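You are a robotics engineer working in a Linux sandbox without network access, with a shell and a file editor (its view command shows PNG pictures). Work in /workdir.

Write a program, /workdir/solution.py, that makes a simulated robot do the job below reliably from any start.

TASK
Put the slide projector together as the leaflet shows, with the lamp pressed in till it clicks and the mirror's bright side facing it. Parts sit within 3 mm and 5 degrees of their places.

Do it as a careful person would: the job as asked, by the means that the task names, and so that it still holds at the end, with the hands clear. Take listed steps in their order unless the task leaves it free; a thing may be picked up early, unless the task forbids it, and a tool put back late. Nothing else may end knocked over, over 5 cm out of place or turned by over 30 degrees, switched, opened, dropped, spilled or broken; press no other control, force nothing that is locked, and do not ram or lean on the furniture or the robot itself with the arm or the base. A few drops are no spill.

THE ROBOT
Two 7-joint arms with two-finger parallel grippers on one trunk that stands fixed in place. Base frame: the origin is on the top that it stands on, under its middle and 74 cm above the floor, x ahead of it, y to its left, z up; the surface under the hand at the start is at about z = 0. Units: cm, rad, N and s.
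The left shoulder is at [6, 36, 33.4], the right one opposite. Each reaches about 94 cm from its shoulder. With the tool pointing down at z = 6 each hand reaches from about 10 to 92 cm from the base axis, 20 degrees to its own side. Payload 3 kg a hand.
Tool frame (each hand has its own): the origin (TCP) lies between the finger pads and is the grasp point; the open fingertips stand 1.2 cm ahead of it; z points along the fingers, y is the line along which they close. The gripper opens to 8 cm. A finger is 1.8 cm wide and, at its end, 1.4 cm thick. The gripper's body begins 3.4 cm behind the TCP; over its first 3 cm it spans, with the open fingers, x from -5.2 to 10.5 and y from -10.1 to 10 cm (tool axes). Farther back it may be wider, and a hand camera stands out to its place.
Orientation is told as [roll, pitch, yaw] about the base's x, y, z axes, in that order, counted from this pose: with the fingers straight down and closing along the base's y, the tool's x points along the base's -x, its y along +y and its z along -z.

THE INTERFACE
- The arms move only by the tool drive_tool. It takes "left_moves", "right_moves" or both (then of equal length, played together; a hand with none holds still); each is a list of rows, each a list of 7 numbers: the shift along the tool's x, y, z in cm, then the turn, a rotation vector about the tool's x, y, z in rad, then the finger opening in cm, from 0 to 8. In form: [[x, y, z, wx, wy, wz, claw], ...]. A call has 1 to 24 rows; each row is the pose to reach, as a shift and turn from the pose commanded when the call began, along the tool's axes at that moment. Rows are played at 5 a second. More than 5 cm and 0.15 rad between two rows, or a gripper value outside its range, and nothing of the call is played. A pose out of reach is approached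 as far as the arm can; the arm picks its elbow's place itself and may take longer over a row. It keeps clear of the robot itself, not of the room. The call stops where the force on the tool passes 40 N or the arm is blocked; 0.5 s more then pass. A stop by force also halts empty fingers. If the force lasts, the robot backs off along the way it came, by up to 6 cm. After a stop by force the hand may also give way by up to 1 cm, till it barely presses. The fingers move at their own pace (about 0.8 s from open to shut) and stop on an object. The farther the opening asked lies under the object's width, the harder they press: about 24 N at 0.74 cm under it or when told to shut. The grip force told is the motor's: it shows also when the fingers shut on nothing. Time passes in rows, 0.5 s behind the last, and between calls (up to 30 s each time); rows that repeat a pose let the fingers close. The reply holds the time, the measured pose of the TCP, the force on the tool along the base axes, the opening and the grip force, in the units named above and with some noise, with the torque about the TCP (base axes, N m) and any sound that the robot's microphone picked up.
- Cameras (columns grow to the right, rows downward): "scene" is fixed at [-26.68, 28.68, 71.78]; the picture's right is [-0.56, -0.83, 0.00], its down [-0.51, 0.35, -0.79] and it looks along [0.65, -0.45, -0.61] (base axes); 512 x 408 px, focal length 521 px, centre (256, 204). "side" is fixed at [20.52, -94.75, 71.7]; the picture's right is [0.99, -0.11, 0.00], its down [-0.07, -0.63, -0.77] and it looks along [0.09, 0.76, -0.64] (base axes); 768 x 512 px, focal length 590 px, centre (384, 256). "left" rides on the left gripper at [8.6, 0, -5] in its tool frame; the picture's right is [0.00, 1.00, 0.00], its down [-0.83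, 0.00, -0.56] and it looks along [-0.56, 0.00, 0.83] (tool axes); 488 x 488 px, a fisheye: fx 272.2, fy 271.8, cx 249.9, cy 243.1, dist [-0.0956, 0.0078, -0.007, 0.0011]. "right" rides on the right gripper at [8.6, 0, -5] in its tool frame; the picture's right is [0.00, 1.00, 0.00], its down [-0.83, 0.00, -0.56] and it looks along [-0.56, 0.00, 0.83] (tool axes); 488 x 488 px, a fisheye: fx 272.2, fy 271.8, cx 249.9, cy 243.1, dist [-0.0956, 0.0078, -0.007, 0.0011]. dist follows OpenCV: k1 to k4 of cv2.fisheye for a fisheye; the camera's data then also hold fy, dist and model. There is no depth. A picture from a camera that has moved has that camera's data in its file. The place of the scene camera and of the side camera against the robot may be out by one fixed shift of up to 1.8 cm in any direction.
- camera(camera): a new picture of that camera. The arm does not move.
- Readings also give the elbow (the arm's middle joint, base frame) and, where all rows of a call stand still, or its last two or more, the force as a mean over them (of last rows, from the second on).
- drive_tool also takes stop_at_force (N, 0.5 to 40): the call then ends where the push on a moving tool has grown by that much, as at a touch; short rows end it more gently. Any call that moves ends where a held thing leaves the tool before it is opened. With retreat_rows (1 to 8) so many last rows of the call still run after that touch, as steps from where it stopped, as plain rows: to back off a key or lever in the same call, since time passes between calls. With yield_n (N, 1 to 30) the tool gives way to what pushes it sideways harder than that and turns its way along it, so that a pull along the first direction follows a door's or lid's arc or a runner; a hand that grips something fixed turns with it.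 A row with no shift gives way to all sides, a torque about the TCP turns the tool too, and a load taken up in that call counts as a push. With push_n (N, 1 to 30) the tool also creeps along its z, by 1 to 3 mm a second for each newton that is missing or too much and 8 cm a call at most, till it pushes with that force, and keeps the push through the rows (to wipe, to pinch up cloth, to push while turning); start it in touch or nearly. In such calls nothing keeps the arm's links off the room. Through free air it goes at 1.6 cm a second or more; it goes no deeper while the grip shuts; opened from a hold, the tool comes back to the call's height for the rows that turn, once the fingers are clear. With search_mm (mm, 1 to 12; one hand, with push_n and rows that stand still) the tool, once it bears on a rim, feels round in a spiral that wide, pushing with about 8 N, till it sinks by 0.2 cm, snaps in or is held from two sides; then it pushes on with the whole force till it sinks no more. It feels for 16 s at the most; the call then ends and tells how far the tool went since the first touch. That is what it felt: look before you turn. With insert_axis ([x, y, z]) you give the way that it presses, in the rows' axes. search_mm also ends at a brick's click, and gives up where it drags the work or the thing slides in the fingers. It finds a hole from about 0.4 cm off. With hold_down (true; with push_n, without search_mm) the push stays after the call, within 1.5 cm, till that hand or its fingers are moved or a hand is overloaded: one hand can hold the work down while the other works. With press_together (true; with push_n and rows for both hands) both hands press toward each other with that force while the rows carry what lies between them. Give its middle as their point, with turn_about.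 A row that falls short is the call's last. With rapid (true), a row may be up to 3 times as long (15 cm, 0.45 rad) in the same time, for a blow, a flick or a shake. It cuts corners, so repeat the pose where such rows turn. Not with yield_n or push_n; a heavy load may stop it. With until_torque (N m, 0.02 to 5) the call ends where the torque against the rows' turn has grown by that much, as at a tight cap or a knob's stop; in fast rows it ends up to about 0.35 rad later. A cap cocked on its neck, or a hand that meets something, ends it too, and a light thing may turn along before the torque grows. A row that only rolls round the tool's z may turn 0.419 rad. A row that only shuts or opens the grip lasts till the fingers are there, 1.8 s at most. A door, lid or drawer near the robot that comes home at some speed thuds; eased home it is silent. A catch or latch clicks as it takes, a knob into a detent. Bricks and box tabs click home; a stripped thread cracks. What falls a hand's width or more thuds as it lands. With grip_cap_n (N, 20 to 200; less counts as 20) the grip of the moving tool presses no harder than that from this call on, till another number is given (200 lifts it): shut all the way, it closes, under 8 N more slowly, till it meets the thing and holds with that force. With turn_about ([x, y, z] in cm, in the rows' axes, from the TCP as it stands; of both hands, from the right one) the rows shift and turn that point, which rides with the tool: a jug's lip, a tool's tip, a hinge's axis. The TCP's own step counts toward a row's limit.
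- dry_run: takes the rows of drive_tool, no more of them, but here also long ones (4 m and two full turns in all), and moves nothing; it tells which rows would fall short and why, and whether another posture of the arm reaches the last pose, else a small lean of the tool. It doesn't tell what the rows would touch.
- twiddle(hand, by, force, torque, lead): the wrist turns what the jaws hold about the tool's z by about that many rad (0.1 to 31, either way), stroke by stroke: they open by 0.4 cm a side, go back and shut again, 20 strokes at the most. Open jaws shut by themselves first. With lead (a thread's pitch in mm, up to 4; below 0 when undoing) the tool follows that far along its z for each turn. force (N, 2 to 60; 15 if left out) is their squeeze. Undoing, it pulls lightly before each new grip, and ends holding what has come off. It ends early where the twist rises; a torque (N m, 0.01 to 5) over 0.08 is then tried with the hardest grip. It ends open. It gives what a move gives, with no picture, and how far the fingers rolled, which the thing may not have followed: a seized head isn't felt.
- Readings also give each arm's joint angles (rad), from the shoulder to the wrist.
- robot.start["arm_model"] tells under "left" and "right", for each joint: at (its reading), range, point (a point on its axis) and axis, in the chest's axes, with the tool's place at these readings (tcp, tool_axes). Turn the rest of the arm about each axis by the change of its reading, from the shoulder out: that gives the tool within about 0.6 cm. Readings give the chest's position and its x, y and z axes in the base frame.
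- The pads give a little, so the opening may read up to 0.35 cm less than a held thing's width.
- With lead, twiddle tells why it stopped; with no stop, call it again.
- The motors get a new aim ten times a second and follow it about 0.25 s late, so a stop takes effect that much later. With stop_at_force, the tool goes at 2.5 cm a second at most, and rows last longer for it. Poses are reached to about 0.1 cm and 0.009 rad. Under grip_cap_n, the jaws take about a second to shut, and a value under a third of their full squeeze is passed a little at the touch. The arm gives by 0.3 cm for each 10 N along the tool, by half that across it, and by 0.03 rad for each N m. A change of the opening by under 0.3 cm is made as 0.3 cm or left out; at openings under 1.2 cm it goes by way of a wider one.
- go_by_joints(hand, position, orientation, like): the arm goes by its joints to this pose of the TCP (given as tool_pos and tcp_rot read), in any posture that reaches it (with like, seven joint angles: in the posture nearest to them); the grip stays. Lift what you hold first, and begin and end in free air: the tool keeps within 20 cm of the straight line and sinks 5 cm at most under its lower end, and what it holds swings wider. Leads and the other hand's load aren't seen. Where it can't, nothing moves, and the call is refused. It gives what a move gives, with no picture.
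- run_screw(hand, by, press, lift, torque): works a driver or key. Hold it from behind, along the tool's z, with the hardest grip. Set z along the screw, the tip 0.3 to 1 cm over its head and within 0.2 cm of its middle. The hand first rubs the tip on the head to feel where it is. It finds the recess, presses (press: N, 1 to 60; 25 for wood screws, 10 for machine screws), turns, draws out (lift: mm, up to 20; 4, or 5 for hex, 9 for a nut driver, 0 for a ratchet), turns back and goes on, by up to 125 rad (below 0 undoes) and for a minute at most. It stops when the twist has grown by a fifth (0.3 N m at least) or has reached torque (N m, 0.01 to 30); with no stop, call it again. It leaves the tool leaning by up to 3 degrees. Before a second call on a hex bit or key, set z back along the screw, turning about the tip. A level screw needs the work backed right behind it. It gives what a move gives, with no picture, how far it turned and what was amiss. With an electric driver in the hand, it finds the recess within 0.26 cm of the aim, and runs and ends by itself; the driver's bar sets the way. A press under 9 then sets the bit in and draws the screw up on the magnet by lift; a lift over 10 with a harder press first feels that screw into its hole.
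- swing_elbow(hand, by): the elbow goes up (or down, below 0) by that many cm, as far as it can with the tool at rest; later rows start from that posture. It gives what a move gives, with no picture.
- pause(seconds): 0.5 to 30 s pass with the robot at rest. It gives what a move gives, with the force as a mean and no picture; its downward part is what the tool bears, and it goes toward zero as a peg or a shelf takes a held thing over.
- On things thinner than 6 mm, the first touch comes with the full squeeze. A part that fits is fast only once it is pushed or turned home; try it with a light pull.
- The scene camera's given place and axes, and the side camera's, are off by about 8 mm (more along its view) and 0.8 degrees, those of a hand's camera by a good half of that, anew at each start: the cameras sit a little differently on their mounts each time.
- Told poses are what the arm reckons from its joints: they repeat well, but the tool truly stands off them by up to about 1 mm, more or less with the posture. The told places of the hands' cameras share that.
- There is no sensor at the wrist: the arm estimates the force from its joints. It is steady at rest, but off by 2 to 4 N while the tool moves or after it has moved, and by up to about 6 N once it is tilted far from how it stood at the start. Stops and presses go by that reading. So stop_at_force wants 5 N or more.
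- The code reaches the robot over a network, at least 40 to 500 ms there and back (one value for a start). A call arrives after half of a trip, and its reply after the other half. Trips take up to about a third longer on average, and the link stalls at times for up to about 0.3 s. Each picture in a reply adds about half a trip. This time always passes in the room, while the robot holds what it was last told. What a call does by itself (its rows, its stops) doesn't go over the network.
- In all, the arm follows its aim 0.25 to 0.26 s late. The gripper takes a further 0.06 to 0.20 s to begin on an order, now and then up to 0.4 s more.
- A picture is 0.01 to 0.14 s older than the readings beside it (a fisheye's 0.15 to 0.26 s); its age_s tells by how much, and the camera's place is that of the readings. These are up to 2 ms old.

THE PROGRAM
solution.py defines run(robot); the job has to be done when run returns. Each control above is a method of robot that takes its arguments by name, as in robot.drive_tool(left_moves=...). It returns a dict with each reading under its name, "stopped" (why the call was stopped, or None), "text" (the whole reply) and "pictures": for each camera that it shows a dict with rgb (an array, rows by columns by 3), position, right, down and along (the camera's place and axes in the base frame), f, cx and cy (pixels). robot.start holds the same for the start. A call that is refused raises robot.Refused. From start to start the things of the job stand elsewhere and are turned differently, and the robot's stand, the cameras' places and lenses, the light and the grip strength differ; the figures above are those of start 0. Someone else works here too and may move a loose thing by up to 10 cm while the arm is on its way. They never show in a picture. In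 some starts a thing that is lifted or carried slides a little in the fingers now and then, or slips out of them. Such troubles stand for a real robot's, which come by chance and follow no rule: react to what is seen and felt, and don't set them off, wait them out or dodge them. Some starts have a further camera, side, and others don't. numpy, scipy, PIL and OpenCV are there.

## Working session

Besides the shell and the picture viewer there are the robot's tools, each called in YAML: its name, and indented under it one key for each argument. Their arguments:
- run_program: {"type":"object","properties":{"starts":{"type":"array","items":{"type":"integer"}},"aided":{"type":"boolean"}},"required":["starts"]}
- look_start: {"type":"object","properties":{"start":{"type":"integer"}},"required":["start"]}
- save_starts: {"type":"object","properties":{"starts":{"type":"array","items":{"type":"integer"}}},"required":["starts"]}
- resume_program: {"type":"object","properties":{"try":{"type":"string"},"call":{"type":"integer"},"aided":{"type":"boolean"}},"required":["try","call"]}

Start 0 reads:
t: 0.0
left_tool_pos: [51.95, 0.51, 26.25]
left_tcp_rot: [0.0, 0.0, 0.0]
left_wrist_force: [0.0, 0.0, 0.0]
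left_torque: [0.0, 0.0, 0.0]
left_grip_width: 8.01
left_grip_force: 0.0
left_joint angles: [0.597, 0.171, 0.063, 2.037, -0.014, 0.935, 0.667]
left_elbow: [16.89, 28.02, 63.09]
right_tool_pos: [45.87, -38.0, 31.69]
right_tcp_rot: [-0.002, 0.002, 0.002]
right_wrist_force: [0.0, 0.0, 0.0]
right_torque: [0.0, 0.0, 0.0]
right_grip_width: 8.01
right_grip_force: 0.0
right_joint angles: [-0.077, -0.436, 0.026, 2.559, 0.01, 1.021, -0.059]
right_elbow: [0.09, -35.31, 65.5]
chest position: [0.01, 0.0, 33.4]
chest axes: [[1.0, 0.0, 0.0], [0.0, 1.0, 0.0], [0.0, 0.0, 1.0]]
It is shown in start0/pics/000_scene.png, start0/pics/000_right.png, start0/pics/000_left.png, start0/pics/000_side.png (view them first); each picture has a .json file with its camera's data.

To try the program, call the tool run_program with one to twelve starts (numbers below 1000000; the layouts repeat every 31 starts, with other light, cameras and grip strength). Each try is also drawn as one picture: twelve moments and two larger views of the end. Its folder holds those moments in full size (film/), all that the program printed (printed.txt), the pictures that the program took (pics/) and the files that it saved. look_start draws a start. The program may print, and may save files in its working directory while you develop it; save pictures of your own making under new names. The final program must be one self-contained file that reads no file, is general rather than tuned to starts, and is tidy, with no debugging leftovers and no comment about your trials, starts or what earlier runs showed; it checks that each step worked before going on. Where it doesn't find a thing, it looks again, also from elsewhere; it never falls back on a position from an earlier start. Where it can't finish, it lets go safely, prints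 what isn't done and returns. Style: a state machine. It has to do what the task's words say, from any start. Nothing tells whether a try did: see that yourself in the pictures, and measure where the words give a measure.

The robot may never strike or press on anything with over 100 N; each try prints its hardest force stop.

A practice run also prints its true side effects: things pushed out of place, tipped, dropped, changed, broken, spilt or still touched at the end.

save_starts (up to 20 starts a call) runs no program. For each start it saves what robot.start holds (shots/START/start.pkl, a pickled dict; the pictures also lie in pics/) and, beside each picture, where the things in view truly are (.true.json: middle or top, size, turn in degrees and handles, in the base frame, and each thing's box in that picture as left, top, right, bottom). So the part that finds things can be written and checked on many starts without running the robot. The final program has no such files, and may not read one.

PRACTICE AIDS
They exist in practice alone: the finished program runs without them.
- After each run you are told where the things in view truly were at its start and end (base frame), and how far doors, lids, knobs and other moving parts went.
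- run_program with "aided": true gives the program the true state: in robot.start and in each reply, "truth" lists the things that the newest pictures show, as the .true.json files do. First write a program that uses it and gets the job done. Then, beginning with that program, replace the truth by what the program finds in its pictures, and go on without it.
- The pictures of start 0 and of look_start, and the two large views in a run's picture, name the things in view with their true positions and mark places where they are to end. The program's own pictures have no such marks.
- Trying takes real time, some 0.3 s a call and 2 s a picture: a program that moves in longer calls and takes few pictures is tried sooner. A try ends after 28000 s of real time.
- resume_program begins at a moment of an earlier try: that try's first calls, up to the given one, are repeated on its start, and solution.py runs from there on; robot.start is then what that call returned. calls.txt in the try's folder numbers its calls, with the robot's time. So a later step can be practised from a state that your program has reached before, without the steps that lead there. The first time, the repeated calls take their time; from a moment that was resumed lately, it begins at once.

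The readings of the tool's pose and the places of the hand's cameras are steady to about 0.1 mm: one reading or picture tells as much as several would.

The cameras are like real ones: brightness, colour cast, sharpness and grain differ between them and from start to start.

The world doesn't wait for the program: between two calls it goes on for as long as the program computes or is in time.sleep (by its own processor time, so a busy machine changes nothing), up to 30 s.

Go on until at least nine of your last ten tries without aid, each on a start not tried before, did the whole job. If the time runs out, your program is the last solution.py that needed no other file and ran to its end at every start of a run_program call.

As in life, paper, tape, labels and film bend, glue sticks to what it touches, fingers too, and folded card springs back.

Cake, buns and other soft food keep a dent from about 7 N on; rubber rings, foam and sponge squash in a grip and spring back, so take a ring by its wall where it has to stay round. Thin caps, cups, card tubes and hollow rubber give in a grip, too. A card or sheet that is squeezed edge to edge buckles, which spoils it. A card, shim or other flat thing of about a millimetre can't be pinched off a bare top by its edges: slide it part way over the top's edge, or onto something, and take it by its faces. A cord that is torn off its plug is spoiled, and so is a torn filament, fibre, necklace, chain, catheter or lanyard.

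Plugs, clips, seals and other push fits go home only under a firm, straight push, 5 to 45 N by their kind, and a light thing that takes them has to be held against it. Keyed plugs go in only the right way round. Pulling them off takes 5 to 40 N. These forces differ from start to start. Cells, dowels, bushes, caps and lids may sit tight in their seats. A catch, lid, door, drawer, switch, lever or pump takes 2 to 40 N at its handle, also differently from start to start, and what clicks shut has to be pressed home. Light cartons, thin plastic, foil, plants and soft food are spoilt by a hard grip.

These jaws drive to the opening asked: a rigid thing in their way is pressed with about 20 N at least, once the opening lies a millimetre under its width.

```bash
cd /workdir; ls -laR . | head -50; for f in start0/pics/*.json; do echo $f; cat $f; echo; done; nproc; free -g; python3 -V; pip list 2>/dev/null
```

```text
.:
total 16
drwxr-xr-x  4 agent agent 4096 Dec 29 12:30 .
drwxr-xr-x 22 root  root  4096 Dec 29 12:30 ..
drwxr-xr-x  2 agent agent 4096 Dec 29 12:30 pics
drwxr-xr-x  3 agent agent 4096 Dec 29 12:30 start0

./pics:
total 8
drwxr-xr-x 2 agent agent 4096 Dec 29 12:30 .
drwxr-xr-x 4 agent agent 4096 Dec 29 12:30 ..

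./start0:
total 12
drwxr-xr-x 3 agent agent 4096 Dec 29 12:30 .
drwxr-xr-x 4 agent agent 4096 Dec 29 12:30 ..
drwxr-xr-x 2 agent agent 4096 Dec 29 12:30 pics

./start0/pics:
total 1528
drwxr-xr-x 2 agent agent   4096 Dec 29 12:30 .
drwxr-xr-x 3 agent agent   4096 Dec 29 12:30 ..
-rw-r--r-- 1 agent agent    266 Jan  1  1970 000_left.json
-rw-r--r-- 1 agent agent 360654 Jan  1  1970 000_left.png
-rw-r--r-- 1 agent agent    271 Jan  1  1970 000_right.json
-rw-r--r-- 1 agent agent 312791 Jan  1  1970 000_right.png
-rw-r--r-- 1 agent agent    195 Jan  1  1970 000_scene.json
-rw-r--r-- 1 agent agent 336980 Jan  1  1970 000_scene.png
-rw-r--r-- 1 agent agent    194 Jan  1  1970 000_side.json
-rw-r--r-- 1 agent agent 518960 Jan  1  1970 000_side.png
start0/pics/000_left.json
{"position": [43.34, 0.54, 31.33], "right": [0.0017, 1.0, 0.0028], "down": [0.8276, -0.0029, 0.5615], "along": [0.5615, 0.0014, -0.8276], "f": 272.2, "cx": 249.9, "cy": 243.1, "fy": 271.8, "dist": [-0.0956, 0.0078, -0.007, 0.0011], "model": "fisheye", "age_s": 0.17}
start0/pics/000_right.json
{"position": [37.32, -38.07, 36.73], "right": [-0.0005, 1.0, -0.0004], "down": [0.8283, 0.0007, 0.5604], "along": [0.5604, -0.0001, -0.8283], "f": 272.2, "cx": 249.9, "cy": 243.1, "fy": 271.8, "dist": [-0.0956, 0.0078, -0.007, 0.0011], "model": "fisheye", "age_s": 0.192}
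start0/pics/000_scene.json
{"position": [-26.68, 28.68, 71.78], "right": [-0.5631, -0.8264, 0.0], "down": [-0.5065, 0.3451, -0.7902], "along": [0.653, -0.445, -0.6129], "f": 520.6, "cx": 256.0, "cy": 204.0, "age_s": 0.039}
start0/pics/000_side.json
{"position": [20.52, -94.75, 71.7], "right": [0.9936, -0.1132, 0.0], "down": [-0.0723, -0.6348, -0.7693], "along": [0.0871, 0.7643, -0.6389], "f": 590.2, "cx": 384.0, "cy": 256.0, "age_s": 0.03}
2
               total        used        free      shared  buff/cache   available
Mem:               3           0           3           0           0           3
Swap:              0           0           0
Python 3.13.15
```

View /workdir/start0/pics/000_scene.png

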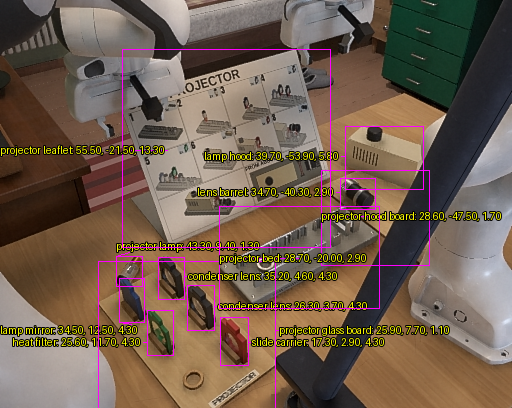

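View /workdir/start0/pics/000_right.png

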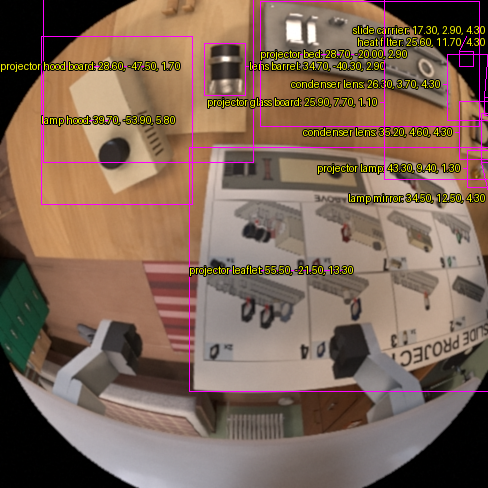

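View /workdir/start0/pics/000_left.png

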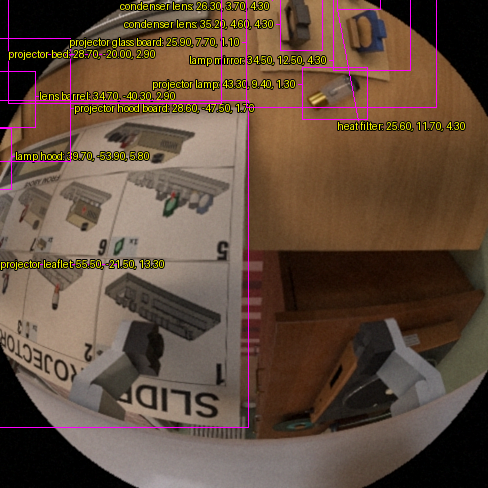

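View /workdir/start0/pics/000_side.png

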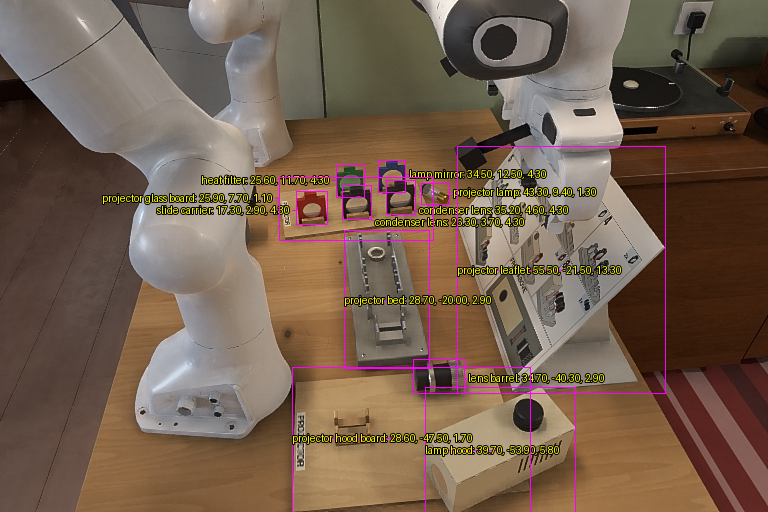

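save_starts:
  starts: [0,1,2,3,4,5,6,7,8,9,10,11,12,13,14,15,16,17,18,19]

```text
shots/0: start.pkl, pics/000_scene.true.json, pics/000_right.true.json, pics/000_left.true.json, pics/000_side.true.json
shots/1: start.pkl, pics/000_scene.true.json, pics/000_right.true.json, pics/000_left.true.json, pics/000_side.true.json
shots/2: start.pkl, pics/000_scene.true.json, pics/000_right.true.json, pics/000_left.true.json, pics/000_side.true.json
shots/3: start.pkl, pics/000_scene.true.json, pics/000_right.true.json, pics/000_left.true.json, pics/000_side.true.json
shots/4: start.pkl, pics/000_scene.true.json, pics/000_right.true.json, pics/000_left.true.json, pics/000_side.true.json
shots/5: start.pkl, pics/000_scene.true.json, pics/000_right.true.json, pics/000_left.true.json, pics/000_side.true.json
shots/6: start.pkl, pics/000_scene.true.json, pics/000_right.true.json, pics/000_left.true.json, pics/000_side.true.json
shots/7: start.pkl, pics/000_scene.true.json, pics/000_right.true.json, pics/000_left.true.json, pics/000_side.true.json
shots/8: start.pkl, pics/000_scene.true.json, pics/000_right.true.json, pics/000_left.true.json, pics/000_side.true.json
shots/9: start.pkl, pics/000_scene.true.json, pics/000_right.true.json, pics/000_left.true.json, pics/000_side.true.json
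shots/10: start.pkl, pics/000_scene.true.json, pics/000_right.true.json, pics/000_left.true.json, pics/000_side.true.json
shots/11: start.pkl, pics/000_scene.true.json, pics/000_right.true.json, pics/000_left.true.json, pics/000_side.true.json
shots/12: start.pkl, pics/000_scene.true.json, pics/000_right.true.json, pics/000_left.true.json, pics/000_side.true.json
shots/13: start.pkl, pics/000_scene.true.json, pics/000_right.true.json, pics/000_left.true.json, pics/000_side.true.json
shots/14: start.pkl, pics/000_scene.true.json, pics/000_right.true.json, pics/000_left.true.json, pics/000_side.true.json
shots/15: start.pkl, pics/000_scene.true.json, pics/000_right.true.json, pics/000_left.true.json, pics/000_side.true.json
shots/16: start.pkl, pics/000_scene.true.json, pics/000_right.true.json, pics/000_left.true.json, pics/000_side.true.json
shots/17: start.pkl, pics/000_scene.true.json, pics/000_right.true.json, pics/000_left.true.json, pics/000_side.true.json
shots/18: start.pkl, pics/000_scene.true.json, pics/000_right.true.json, pics/000_left.true.json, pics/000_side.true.json
shots/19: start.pkl, pics/000_scene.true.json, pics/000_right.true.json, pics/000_left.true.json, pics/000_side.true.json
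```

```bash
cd /workdir; python3 -c "
import numpy, scipy, cv2, PIL; print(numpy.__version__, scipy.__version__, cv2.__version__, PIL.__version__)
import importlib
for m in ['matplotlib','sklearn','torch','numba','skimage','mujoco']:
    try:
        importlib.import_module(m); print(m,'ok')
    except Exception as e: print(m,'no')
"; which gcc g++ cc; ls -R shots | head -40
```

```text
2.3.5 1.16.1 4.12.0 12.3.0
matplotlib no
sklearn no
torch no
numba no
skimage no
mujoco ok
shots:
0
1
10
11
12
13
14
15
16
17
18
19
2
3
4
5
6
7
8
9

shots/0:
pics
start.pkl

shots/0/pics:
000_left.json
000_left.png
000_left.true.json
000_right.json
000_right.png
000_right.true.json
000_scene.json
000_scene.png
000_scene.true.json
000_side.json
000_side.png
000_side.true.json
which: no gcc in (/usr/local/sbin:/usr/local/bin:/usr/sbin:/usr/bin:/sbin:/bin)
which: no g++ in (/usr/local/sbin:/usr/local/bin:/usr/sbin:/usr/bin:/sbin:/bin)
which: no cc in (/usr/local/sbin:/usr/local/bin:/usr/sbin:/usr/bin:/sbin:/bin)
```

save_starts:
  starts: [20,21,22,23,24,25,26,27,28,29,30,31,32,33,34,35,36,37,38,39]

```text
shots/20: start.pkl, pics/000_scene.true.json, pics/000_right.true.json, pics/000_left.true.json, pics/000_side.true.json
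shots/21: start.pkl, pics/000_scene.true.json, pics/000_right.true.json, pics/000_left.true.json, pics/000_side.true.json
shots/22: start.pkl, pics/000_scene.true.json, pics/000_right.true.json, pics/000_left.true.json, pics/000_side.true.json
shots/23: start.pkl, pics/000_scene.true.json, pics/000_right.true.json, pics/000_left.true.json, pics/000_side.true.json
shots/24: start.pkl, pics/000_scene.true.json, pics/000_right.true.json, pics/000_left.true.json, pics/000_side.true.json
shots/25: start.pkl, pics/000_scene.true.json, pics/000_right.true.json, pics/000_left.true.json, pics/000_side.true.json
shots/26: start.pkl, pics/000_scene.true.json, pics/000_right.true.json, pics/000_left.true.json, pics/000_side.true.json
shots/27: start.pkl, pics/000_scene.true.json, pics/000_right.true.json, pics/000_left.true.json, pics/000_side.true.json
shots/28: start.pkl, pics/000_scene.true.json, pics/000_right.true.json, pics/000_left.true.json, pics/000_side.true.json
shots/29: start.pkl, pics/000_scene.true.json, pics/000_right.true.json, pics/000_left.true.json, pics/000_side.true.json
shots/30: start.pkl, pics/000_scene.true.json, pics/000_right.true.json, pics/000_left.true.json, pics/000_side.true.json
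shots/31: start.pkl, pics/000_scene.true.json, pics/000_right.true.json, pics/000_left.true.json, pics/000_side.true.json
shots/32: start.pkl, pics/000_scene.true.json, pics/000_right.true.json, pics/000_left.true.json, pics/000_side.true.json
shots/33: start.pkl, pics/000_scene.true.json, pics/000_right.true.json, pics/000_left.true.json, pics/000_side.true.json
shots/34: start.pkl, pics/000_scene.true.json, pics/000_right.true.json, pics/000_left.true.json, pics/000_side.true.json
shots/35: start.pkl, pics/000_scene.true.json, pics/000_right.true.json, pics/000_left.true.json, pics/000_side.true.json
shots/36: start.pkl, pics/000_scene.true.json, pics/000_right.true.json, pics/000_left.true.json, pics/000_side.true.json
shots/37: start.pkl, pics/000_scene.true.json, pics/000_right.true.json, pics/000_left.true.json, pics/000_side.true.json
shots/38: start.pkl, pics/000_scene.true.json, pics/000_right.true.json, pics/000_left.true.json, pics/000_side.true.json
shots/39: start.pkl, pics/000_scene.true.json, pics/000_right.true.json, pics/000_left.true.json, pics/000_side.true.json
```

```bash
cd /workdir; cat shots/0/pics/000_side.true.json; echo; python3 -c "
import pickle
d=pickle.load(open('shots/0/start.pkl','rb'))
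for k,v in d.items():
    if k=='pictures':
        for c,p in v.items(): print(c,{a:(b if a!='rgb' else b.shape) for a,b in p.items()})
    else: print(k,':',v)
"
```

```text
{"time_s": 0.0, "things": [{"name": "lamp mirror", "centre": [34.5, 12.5, 4.3], "size": [0.8, 5.6, 7.0], "yaw": -85.0, "tilt": 0, "foot_top_z": [0.8, 7.8], "box": [378, 160, 405, 192]}, {"name": "condenser lens", "centre": [35.2, 4.6, 4.3], "size": [1.2, 5.6, 7.0], "yaw": -85.0, "tilt": 0, "foot_top_z": [0.8, 7.8], "box": [386, 180, 415, 214]}, {"name": "heat filter", "centre": [25.6, 11.7, 4.3], "size": [0.6, 5.6, 7.0], "yaw": -85.0, "tilt": 0, "foot_top_z": [0.8, 7.8], "box": [336, 165, 364, 197]}, {"name": "condenser lens", "centre": [26.3, 3.7, 4.3], "size": [1.2, 5.6, 7.0], "yaw": -85.0, "tilt": 0, "foot_top_z": [0.8, 7.8], "box": [342, 185, 371, 219]}, {"name": "slide carrier", "centre": [17.3, 2.9, 4.3], "size": [0.9, 5.6, 7.0], "yaw": -85.0, "tilt": 0, "foot_top_z": [0.8, 7.8], "box": [296, 191, 327, 224]}, {"name": "lens barrel", "centre": [34.7, -40.3, 2.9], "size": [6.8, 4.3, 4.3], "yaw": 0.0, "tilt": 1, "foot_top_z": [0.7, 5.1], "box": [413, 359, 464, 393]}, {"name": "lamp hood", "centre": [39.7, -53.9, 5.8], "size": [17.1, 7.0, 10.1], "yaw": -161.0, "tilt": 0, "foot_top_z": [0.8, 10.9], "box": [425, 387, 575, 512]}, {"name": "projector lamp", "centre": [43.3, 9.4, 1.3], "size": [2.6, 2.6, 6.7], "yaw": -129.0, "tilt": 90, "foot_top_z": [0.0, 2.6], "box": [421, 183, 449, 204]}, {"name": "projector leaflet", "centre": [55.5, -21.5, 13.3], "size": [42.0, 19.3, 26.5], "yaw": -91.0, "tilt": 0, "foot_top_z": [0.0, 26.5], "box": [457, 146, 665, 393]}, {"name": "projector hood board", "centre": [28.6, -47.5, 1.7], "size": [20.0, 30.0, 3.4], "yaw": -91.0, "tilt": 0, "foot_top_z": [0.0, 3.4], "box":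 [292, 367, 530, 512]}, {"name": "projector glass board", "centre": [25.9, 7.7, 1.1], "size": [16.0, 30.0, 2.2], "yaw": -85.0, "tilt": 0, "foot_top_z": [0.0, 2.2], "box": [279, 177, 433, 240]}, {"name": "projector bed", "centre": [28.7, -20.0, 2.9], "size": [31.0, 11.0, 5.7], "yaw": -90.0, "tilt": 0, "foot_top_z": [0.0, 5.7], "box": [344, 230, 429, 368]}]}
stopped : None
text : t: 0.0
left_tool_pos: [51.95, 0.51, 26.25]
left_tcp_rot: [0.0, 0.0, 0.0]
left_wrist_force: [0.0, 0.0, 0.0]
left_torque: [0.0, 0.0, 0.0]
left_grip_width: 8.01
left_grip_force: 0.0
left_joint angles: [0.597, 0.171, 0.063, 2.037, -0.014, 0.935, 0.667]
left_elbow: [16.89, 28.02, 63.09]
right_tool_pos: [45.87, -38.0, 31.69]
right_tcp_rot: [-0.002, 0.002, 0.002]
right_wrist_force: [0.0, 0.0, 0.0]
right_torque: [0.0, 0.0, 0.0]
right_grip_width: 8.01
right_grip_force: 0.0
right_joint angles: [-0.077, -0.436, 0.026, 2.559, 0.01, 1.021, -0.059]
right_elbow: [0.09, -35.31, 65.5]
chest position: [0.01, 0.0, 33.4]
chest axes: [[1.0, 0.0, 0.0], [0.0, 1.0, 0.0], [0.0, 0.0, 1.0]]
t : 0.0
left_tool_pos : [51.95, 0.51, 26.25]
left_tcp_rot : [0.0, 0.0, 0.0]
left_wrist_force : [0.0, 0.0, 0.0]
left_torque : [0.0, 0.0, 0.0]
left_grip_width : 8.01
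left_grip_force : 0.0
left_joint angles : [0.597, 0.171, 0.063, 2.037, -0.014, 0.935, 0.667]
left_elbow : [16.89, 28.02, 63.09]
right_tool_pos : [45.87, -38.0, 31.69]
right_tcp_rot : [-0.002, 0.002, 0.002]
right_wrist_force : [0.0, 0.0, 0.0]
right_torque : [0.0, 0.0, 0.0]
right_grip_width : 8.01
right_grip_force : 0.0
right_joint angles : [-0.077, -0.436, 0.026, 2.559, 0.01, 1.021, -0.059]
right_elbow : [0.09, -35.31, 65.5]
chest position : [0.01, 0.0, 33.4]
chest axes : [[1.0, 0.0, 0.0], [0.0, 1.0, 0.0], [0.0, 0.0, 1.0]]
scene {'position': array([-26.68,  28.68,  71.78]), 'right': array([-0.5631, -0.8264,  0.    ]), 'down': array([-0.5065,  0.3451, -0.7902]), 'along': array([ 0.653 , -0.445 , -0.6129]), 'f': 520.6, 'cx': 256.0, 'cy': 204.0, 'age_s': 0.039, 'rgb': (408, 512, 3)}
right {'position': array([ 37.32, -38.07,  36.73]), 'right': array([-5.e-04,  1.e+00, -4.e-04]), 'down': array([8.283e-01, 7.000e-04, 5.604e-01]), 'along': array([ 5.604e-01, -1.000e-04, -8.283e-01]), 'f': 272.2, 'cx': 249.9, 'cy': 243.1, 'fy': 271.8, 'dist': array([-0.0956,  0.0078, -0.007 ,  0.0011]), 'model': 'fisheye', 'age_s': 0.192, 'rgb': (488, 488, 3)}
left {'position': array([43.34,  0.54, 31.33]), 'right': array([0.0017, 1.    , 0.0028]), 'down': array([ 0.8276, -0.0029,  0.5615]), 'along': array([ 0.5615,  0.0014, -0.8276]), 'f': 272.2, 'cx': 249.9, 'cy': 243.1, 'fy': 271.8, 'dist': array([-0.0956,  0.0078, -0.007 ,  0.0011]), 'model': 'fisheye', 'age_s': 0.17, 'rgb': (488, 488, 3)}
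side {'position': array([ 20.52, -94.75,  71.7 ]), 'right': array([ 0.9936, -0.1132,  0.    ]), 'down': array([-0.0723, -0.6348, -0.7693]), 'along': array([ 0.0871,  0.7643, -0.6389]), 'f': 590.2, 'cx': 384.0, 'cy': 256.0, 'age_s': 0.03, 'rgb': (512, 768, 3)}
arm_model : {'left': {'at': [0.5976, 0.17104, 0.06231, 2.03645, -0.01326, 0.9355, 0.66637], 'range': [[-2.86234, 2.86234], [-1.72788, 1.72788], [-2.86234, 2.86234], [0.10472, 3.03687], [-2.86234, 2.86234], [-0.57596, 3.12414], [-3.64774, 2.07694]], 'point': [[6.0, 36.0, 0.0], [6.0, 36.0, 0.0], [10.45, 32.97, 31.14], [16.87, 27.98, 29.74], [45.05, 5.93, 13.55], [45.05, 5.93, 13.55], [51.96, 0.5, 2.84]], 'axis': [[0.0, 0.0, -1.0], [0.5627, 0.8266, 0.0], [-0.1407, 0.0958, -0.9854], [0.6124, 0.7905, -0.0106], [-0.6319, 0.4975, 0.5943], [0.6186, 0.7857, 0.0], [0.0008, -0.0007, 1.0]], 'slides': [False, False, False, False, False, False, False], 'tcp': [51.95, 0.5, -7.16], 'tool_axes': [[-1.0, 0.0007, 0.0008], [0.0007, 1.0, 0.0007], [-0.0008, 0.0007, -1.0]]}, 'right': {'at': [-0.07697, -0.43651, 0.02618, 2.55883, 0.01012, 1.02067, -0.05969], 'range': [[-2.86234, 2.86234], [-1.72788, 1.72788], [-2.86234, 2.86234], [0.10472, 3.03687], [-2.86234, 2.86234], [-0.57596, 3.12414], [-3.64774, 2.07694]], 'point': [[6.0, -36.0, 0.0], [6.0, -36.0, 0.0], [-7.32, -34.97, 28.64], [0.15, -35.33, 32.13], [37.11, -37.45, 19.03], [37.11, -37.45, 19.03], [45.88, -37.99, 8.32]], 'axis': [[0.0, 0.0, 1.0], [0.0769, 0.997, 0.0], [-0.4216, 0.0325, 0.9062], [0.0532, 0.9985, -0.0111], [0.8502, -0.0511, -0.524], [0.0585, 0.9983, -0.0024], [-0.0017, -0.0023, -1.0]], 'slides': [False, False, False, False, False, False, False], 'tcp': [45.86, -38.01, -1.68], 'tool_axes': [[-1.0, -0.0012, 0.0017], [-0.0012, 1.0, -0.0023], [-0.0017, -0.0023, -1.0]]}}
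```

```bash
cd /workdir; cat > ls_true.py <<'E'
import json,glob,pickle,sys
for s in range(40):
    th={}
    d=pickle.load(open(f'shots/{s}/start.pkl','rb'))
    for f in sorted(glob.glob(f'shots/{s}/pics/*.true.json')):
        for t in json.load(open(f))['things']:
            th[(t['name'],tuple(t['centre']))]=t
    print('START',s,list(d['pictures']),d['left_tool_pos'],d['right_tool_pos'],d['chest position'], d['pictures']['scene']['position'])
    if s<int(sys.argv[1]):
      for k,t in sorted(th.items()):
        print('   ',t['name'],t['centre'],t['size'],t['yaw'],t['tilt'],{a:b for a,b in t.items() if a not in('name','centre','size','yaw','tilt','box','foot_top_z')})
E
python3 ls_true.py 14
```

```text
START 0 ['scene', 'right', 'left', 'side'] [51.95, 0.51, 26.25] [45.87, -38.0, 31.69] [0.01, 0.0, 33.4] [-26.68  28.68  71.78]
    condenser lens [26.3, 3.7, 4.3] [1.2, 5.6, 7.0] -85.0 0 {}
    condenser lens [35.2, 4.6, 4.3] [1.2, 5.6, 7.0] -85.0 0 {}
    heat filter [25.6, 11.7, 4.3] [0.6, 5.6, 7.0] -85.0 0 {}
    lamp hood [39.7, -53.9, 5.8] [17.1, 7.0, 10.1] -161.0 0 {}
    lamp mirror [34.5, 12.5, 4.3] [0.8, 5.6, 7.0] -85.0 0 {}
    lens barrel [34.7, -40.3, 2.9] [6.8, 4.3, 4.3] 0.0 1 {}
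    projector bed [28.7, -20.0, 2.9] [31.0, 11.0, 5.7] -90.0 0 {}
    projector glass board [25.9, 7.7, 1.1] [16.0, 30.0, 2.2] -85.0 0 {}
    projector hood board [28.6, -47.5, 1.7] [20.0, 30.0, 3.4] -91.0 0 {}
    projector lamp [43.3, 9.4, 1.3] [2.6, 2.6, 6.7] -129.0 90 {}
    projector leaflet [55.5, -21.5, 13.3] [42.0, 19.3, 26.5] -91.0 0 {}
    slide carrier [17.3, 2.9, 4.3] [0.9, 5.6, 7.0] -85.0 0 {}
START 1 ['scene', 'right', 'left', 'side'] [54.47, 12.7, 26.29] [50.67, -24.01, 33.48] [-0.01, -0.0, 33.39] [15.84 51.99 64.7 ]
    condenser lens [33.0, 9.2, 4.3] [1.2, 5.6, 7.0] -88.0 0 {}
    condenser lens [42.0, 9.5, 4.3] [1.2, 5.6, 7.0] -88.0 0 {}
    heat filter [32.8, 17.2, 4.3] [0.6, 5.6, 7.0] -88.0 0 {}
    lamp hood [42.0, -50.5, 5.8] [17.1, 7.0, 10.1] 169.0 0 {}
    lamp mirror [41.8, 17.5, 4.3] [0.8, 5.6, 7.0] -88.0 0 {}
    lens barrel [26.9, -36.5, 2.9] [6.8, 4.3, 4.3] 102.0 1 {}
    projector bed [33.7, -15.0, 2.9] [31.0, 11.0, 5.7] -90.0 0 {}
    projector glass board [32.9, 13.2, 1.1] [16.0, 30.0, 2.2] -88.0 0 {}
    projector hood board [31.2, -44.2, 1.7] [20.0, 30.0, 3.4] -92.0 0 {}
    projector lamp [17.5, 7.2, 2.0] [2.6, 2.6, 6.7] -176.0 72 {}
    projector leaflet [60.4, -14.3, 13.3] [42.0, 19.3, 26.5] -92.0 0 {}
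    slide carrier [24.1, 8.9, 4.3] [0.9, 5.6, 7.0] -88.0 0 {}
START 2 ['scene', 'right', 'left', 'side'] [52.85, -2.49, 25.55] [69.45, -35.99, 25.51] [-0.0, -0.0, 33.43] [-9.64 19.97 94.21]
    condenser lens [31.3, -1.1, 4.3] [1.2, 5.6, 7.0] -88.0 0 {}
    condenser lens [40.3, -0.8, 4.3] [1.2, 5.6, 7.0] -88.0 0 {}
    heat filter [31.0, 6.8, 4.3] [0.6, 5.6, 7.0] -88.0 0 {}
    lamp hood [41.4, -65.9, 5.8] [17.1, 7.0, 10.1] -60.0 0 {}
    lamp mirror [40.0, 7.2, 4.3] [0.8, 5.6, 7.0] -88.0 0 {}
    lens barrel [19.2, -32.3, 2.1] [6.8, 4.3, 4.3] 46.0 1 {}
    projector bed [33.7, -25.0, 2.9] [31.0, 11.0, 5.7] -90.0 0 {}
    projector glass board [31.2, 2.8, 1.1] [16.0, 30.0, 2.2] -88.0 0 {}
    projector lamp [17.0, 23.6, 1.3] [2.6, 2.6, 6.7] -72.0 90 {}
    projector leaflet [60.0, -26.9, 13.3] [42.0, 19.3, 26.5] -90.0 0 {}
    slide carrier [22.3, -1.5, 4.3] [0.9, 5.6, 7.0] -88.0 0 {}
START 3 ['scene', 'right', 'left', 'side'] [55.27, -1.39, 24.85] [43.8, -39.24, 33.38] [0.02, -0.0, 33.4] [  9.94 -92.54  58.26]
    condenser lens [33.7, -1.5, 4.3] [1.2, 5.6, 7.0] -90.0 0 {}
    condenser lens [42.7, -1.5, 4.3] [1.2, 5.6, 7.0] -90.0 0 {}
    heat filter [33.7, 6.5, 4.3] [0.6, 5.6, 7.0] -90.0 0 {}
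    lamp hood [49.3, -53.9, 5.8] [17.1, 7.0, 10.1] 168.0 5 {}
    lamp mirror [42.7, 6.5, 4.3] [0.8, 5.6, 7.0] -90.0 0 {}
    lens barrel [20.4, -35.9, 2.1] [6.8, 4.3, 4.3] -121.0 1 {}
    projector bed [33.7, -25.0, 2.9] [31.0, 11.0, 5.7] -90.0 0 {}
    projector glass board [33.7, 2.5, 1.1] [16.0, 30.0, 2.2] -90.0 0 {}
    projector hood board [33.4, -53.8, 1.7] [20.0, 30.0, 3.4] -93.0 0 {}
    projector lamp [30.1, 13.4, 1.3] [2.6, 2.6, 6.7] 101.0 90 {}
    projector leaflet [61.6, -23.2, 13.3] [42.0, 19.3, 26.5] -90.0 0 {}
    slide carrier [24.7, -1.5, 4.3] [0.9, 5.6, 7.0] -90.0 0 {}
START 4 ['scene', 'right', 'left', 'side'] [66.21, 18.06, 31.61] [50.29, -25.56, 25.61] [-0.0, -0.01, 33.41] [  -5.89 -114.78   91.8 ]
    condenser lens [33.7, 8.5, 4.3] [1.2, 5.6, 7.0] -90.0 0 {}
    condenser lens [42.7, 8.5, 4.3] [1.2, 5.6, 7.0] -90.0 0 {}
    heat filter [33.7, 16.5, 4.3] [0.6, 5.6, 7.0] -90.0 0 {}
    lamp hood [38.5, -40.4, 5.9] [17.1, 7.0, 10.1] 171.0 0 {}
    lamp mirror [42.7, 16.5, 4.3] [0.8, 5.6, 7.0] -90.0 0 {}
    lens barrel [17.2, -50.8, 2.7] [6.8, 4.3, 4.3] -177.0 10 {}
    projector bed [33.7, -15.0, 2.9] [31.0, 11.0, 5.7] -90.0 0 {}
    projector hood board [32.6, -44.7, 1.7] [20.0, 30.0, 3.4] -86.0 0 {}
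    projector lamp [52.1, 7.9, 1.3] [2.6, 2.6, 6.7] -69.0 90 {}
    projector leaflet [60.2, -15.0, 13.3] [42.0, 19.3, 26.5] -90.0 0 {}Traceback (most recent call last):
  File "/workdir/ls_true.py", line 11, in <module>
    print('   ',t['name'],t['centre'],t['size'],t['yaw'],t['tilt'],{a:b for a,b in t.items() if a not in('name','centre','size','yaw','tilt','box','foot_top_z')})
                                      ~^^^^^^^^
KeyError: 'size'
```

```bash
cd /workdir; mkdir -p view; python3 -c "
from PIL import Image
import os
for k,cam in enumerate(['scene','side']):
  for g in range(2):
    ims=[Image.open(f'shots/{s}/pics/000_{cam}.png').resize((512,408 if cam=='scene' else 341)) for s in range(g*12,g*12+12) if os.path.exists(f'shots/{s}/pics/000_{cam}.png')]
    w,h=ims[0].size
    M=Image.new('RGB',(w*4,h*3))
    for i,im in enumerate(ims): M.paste(im,(i%4*w,i//4*h))
    M.save(f'view/m_{cam}{g}.png')
"
```

```text
(no output)
```

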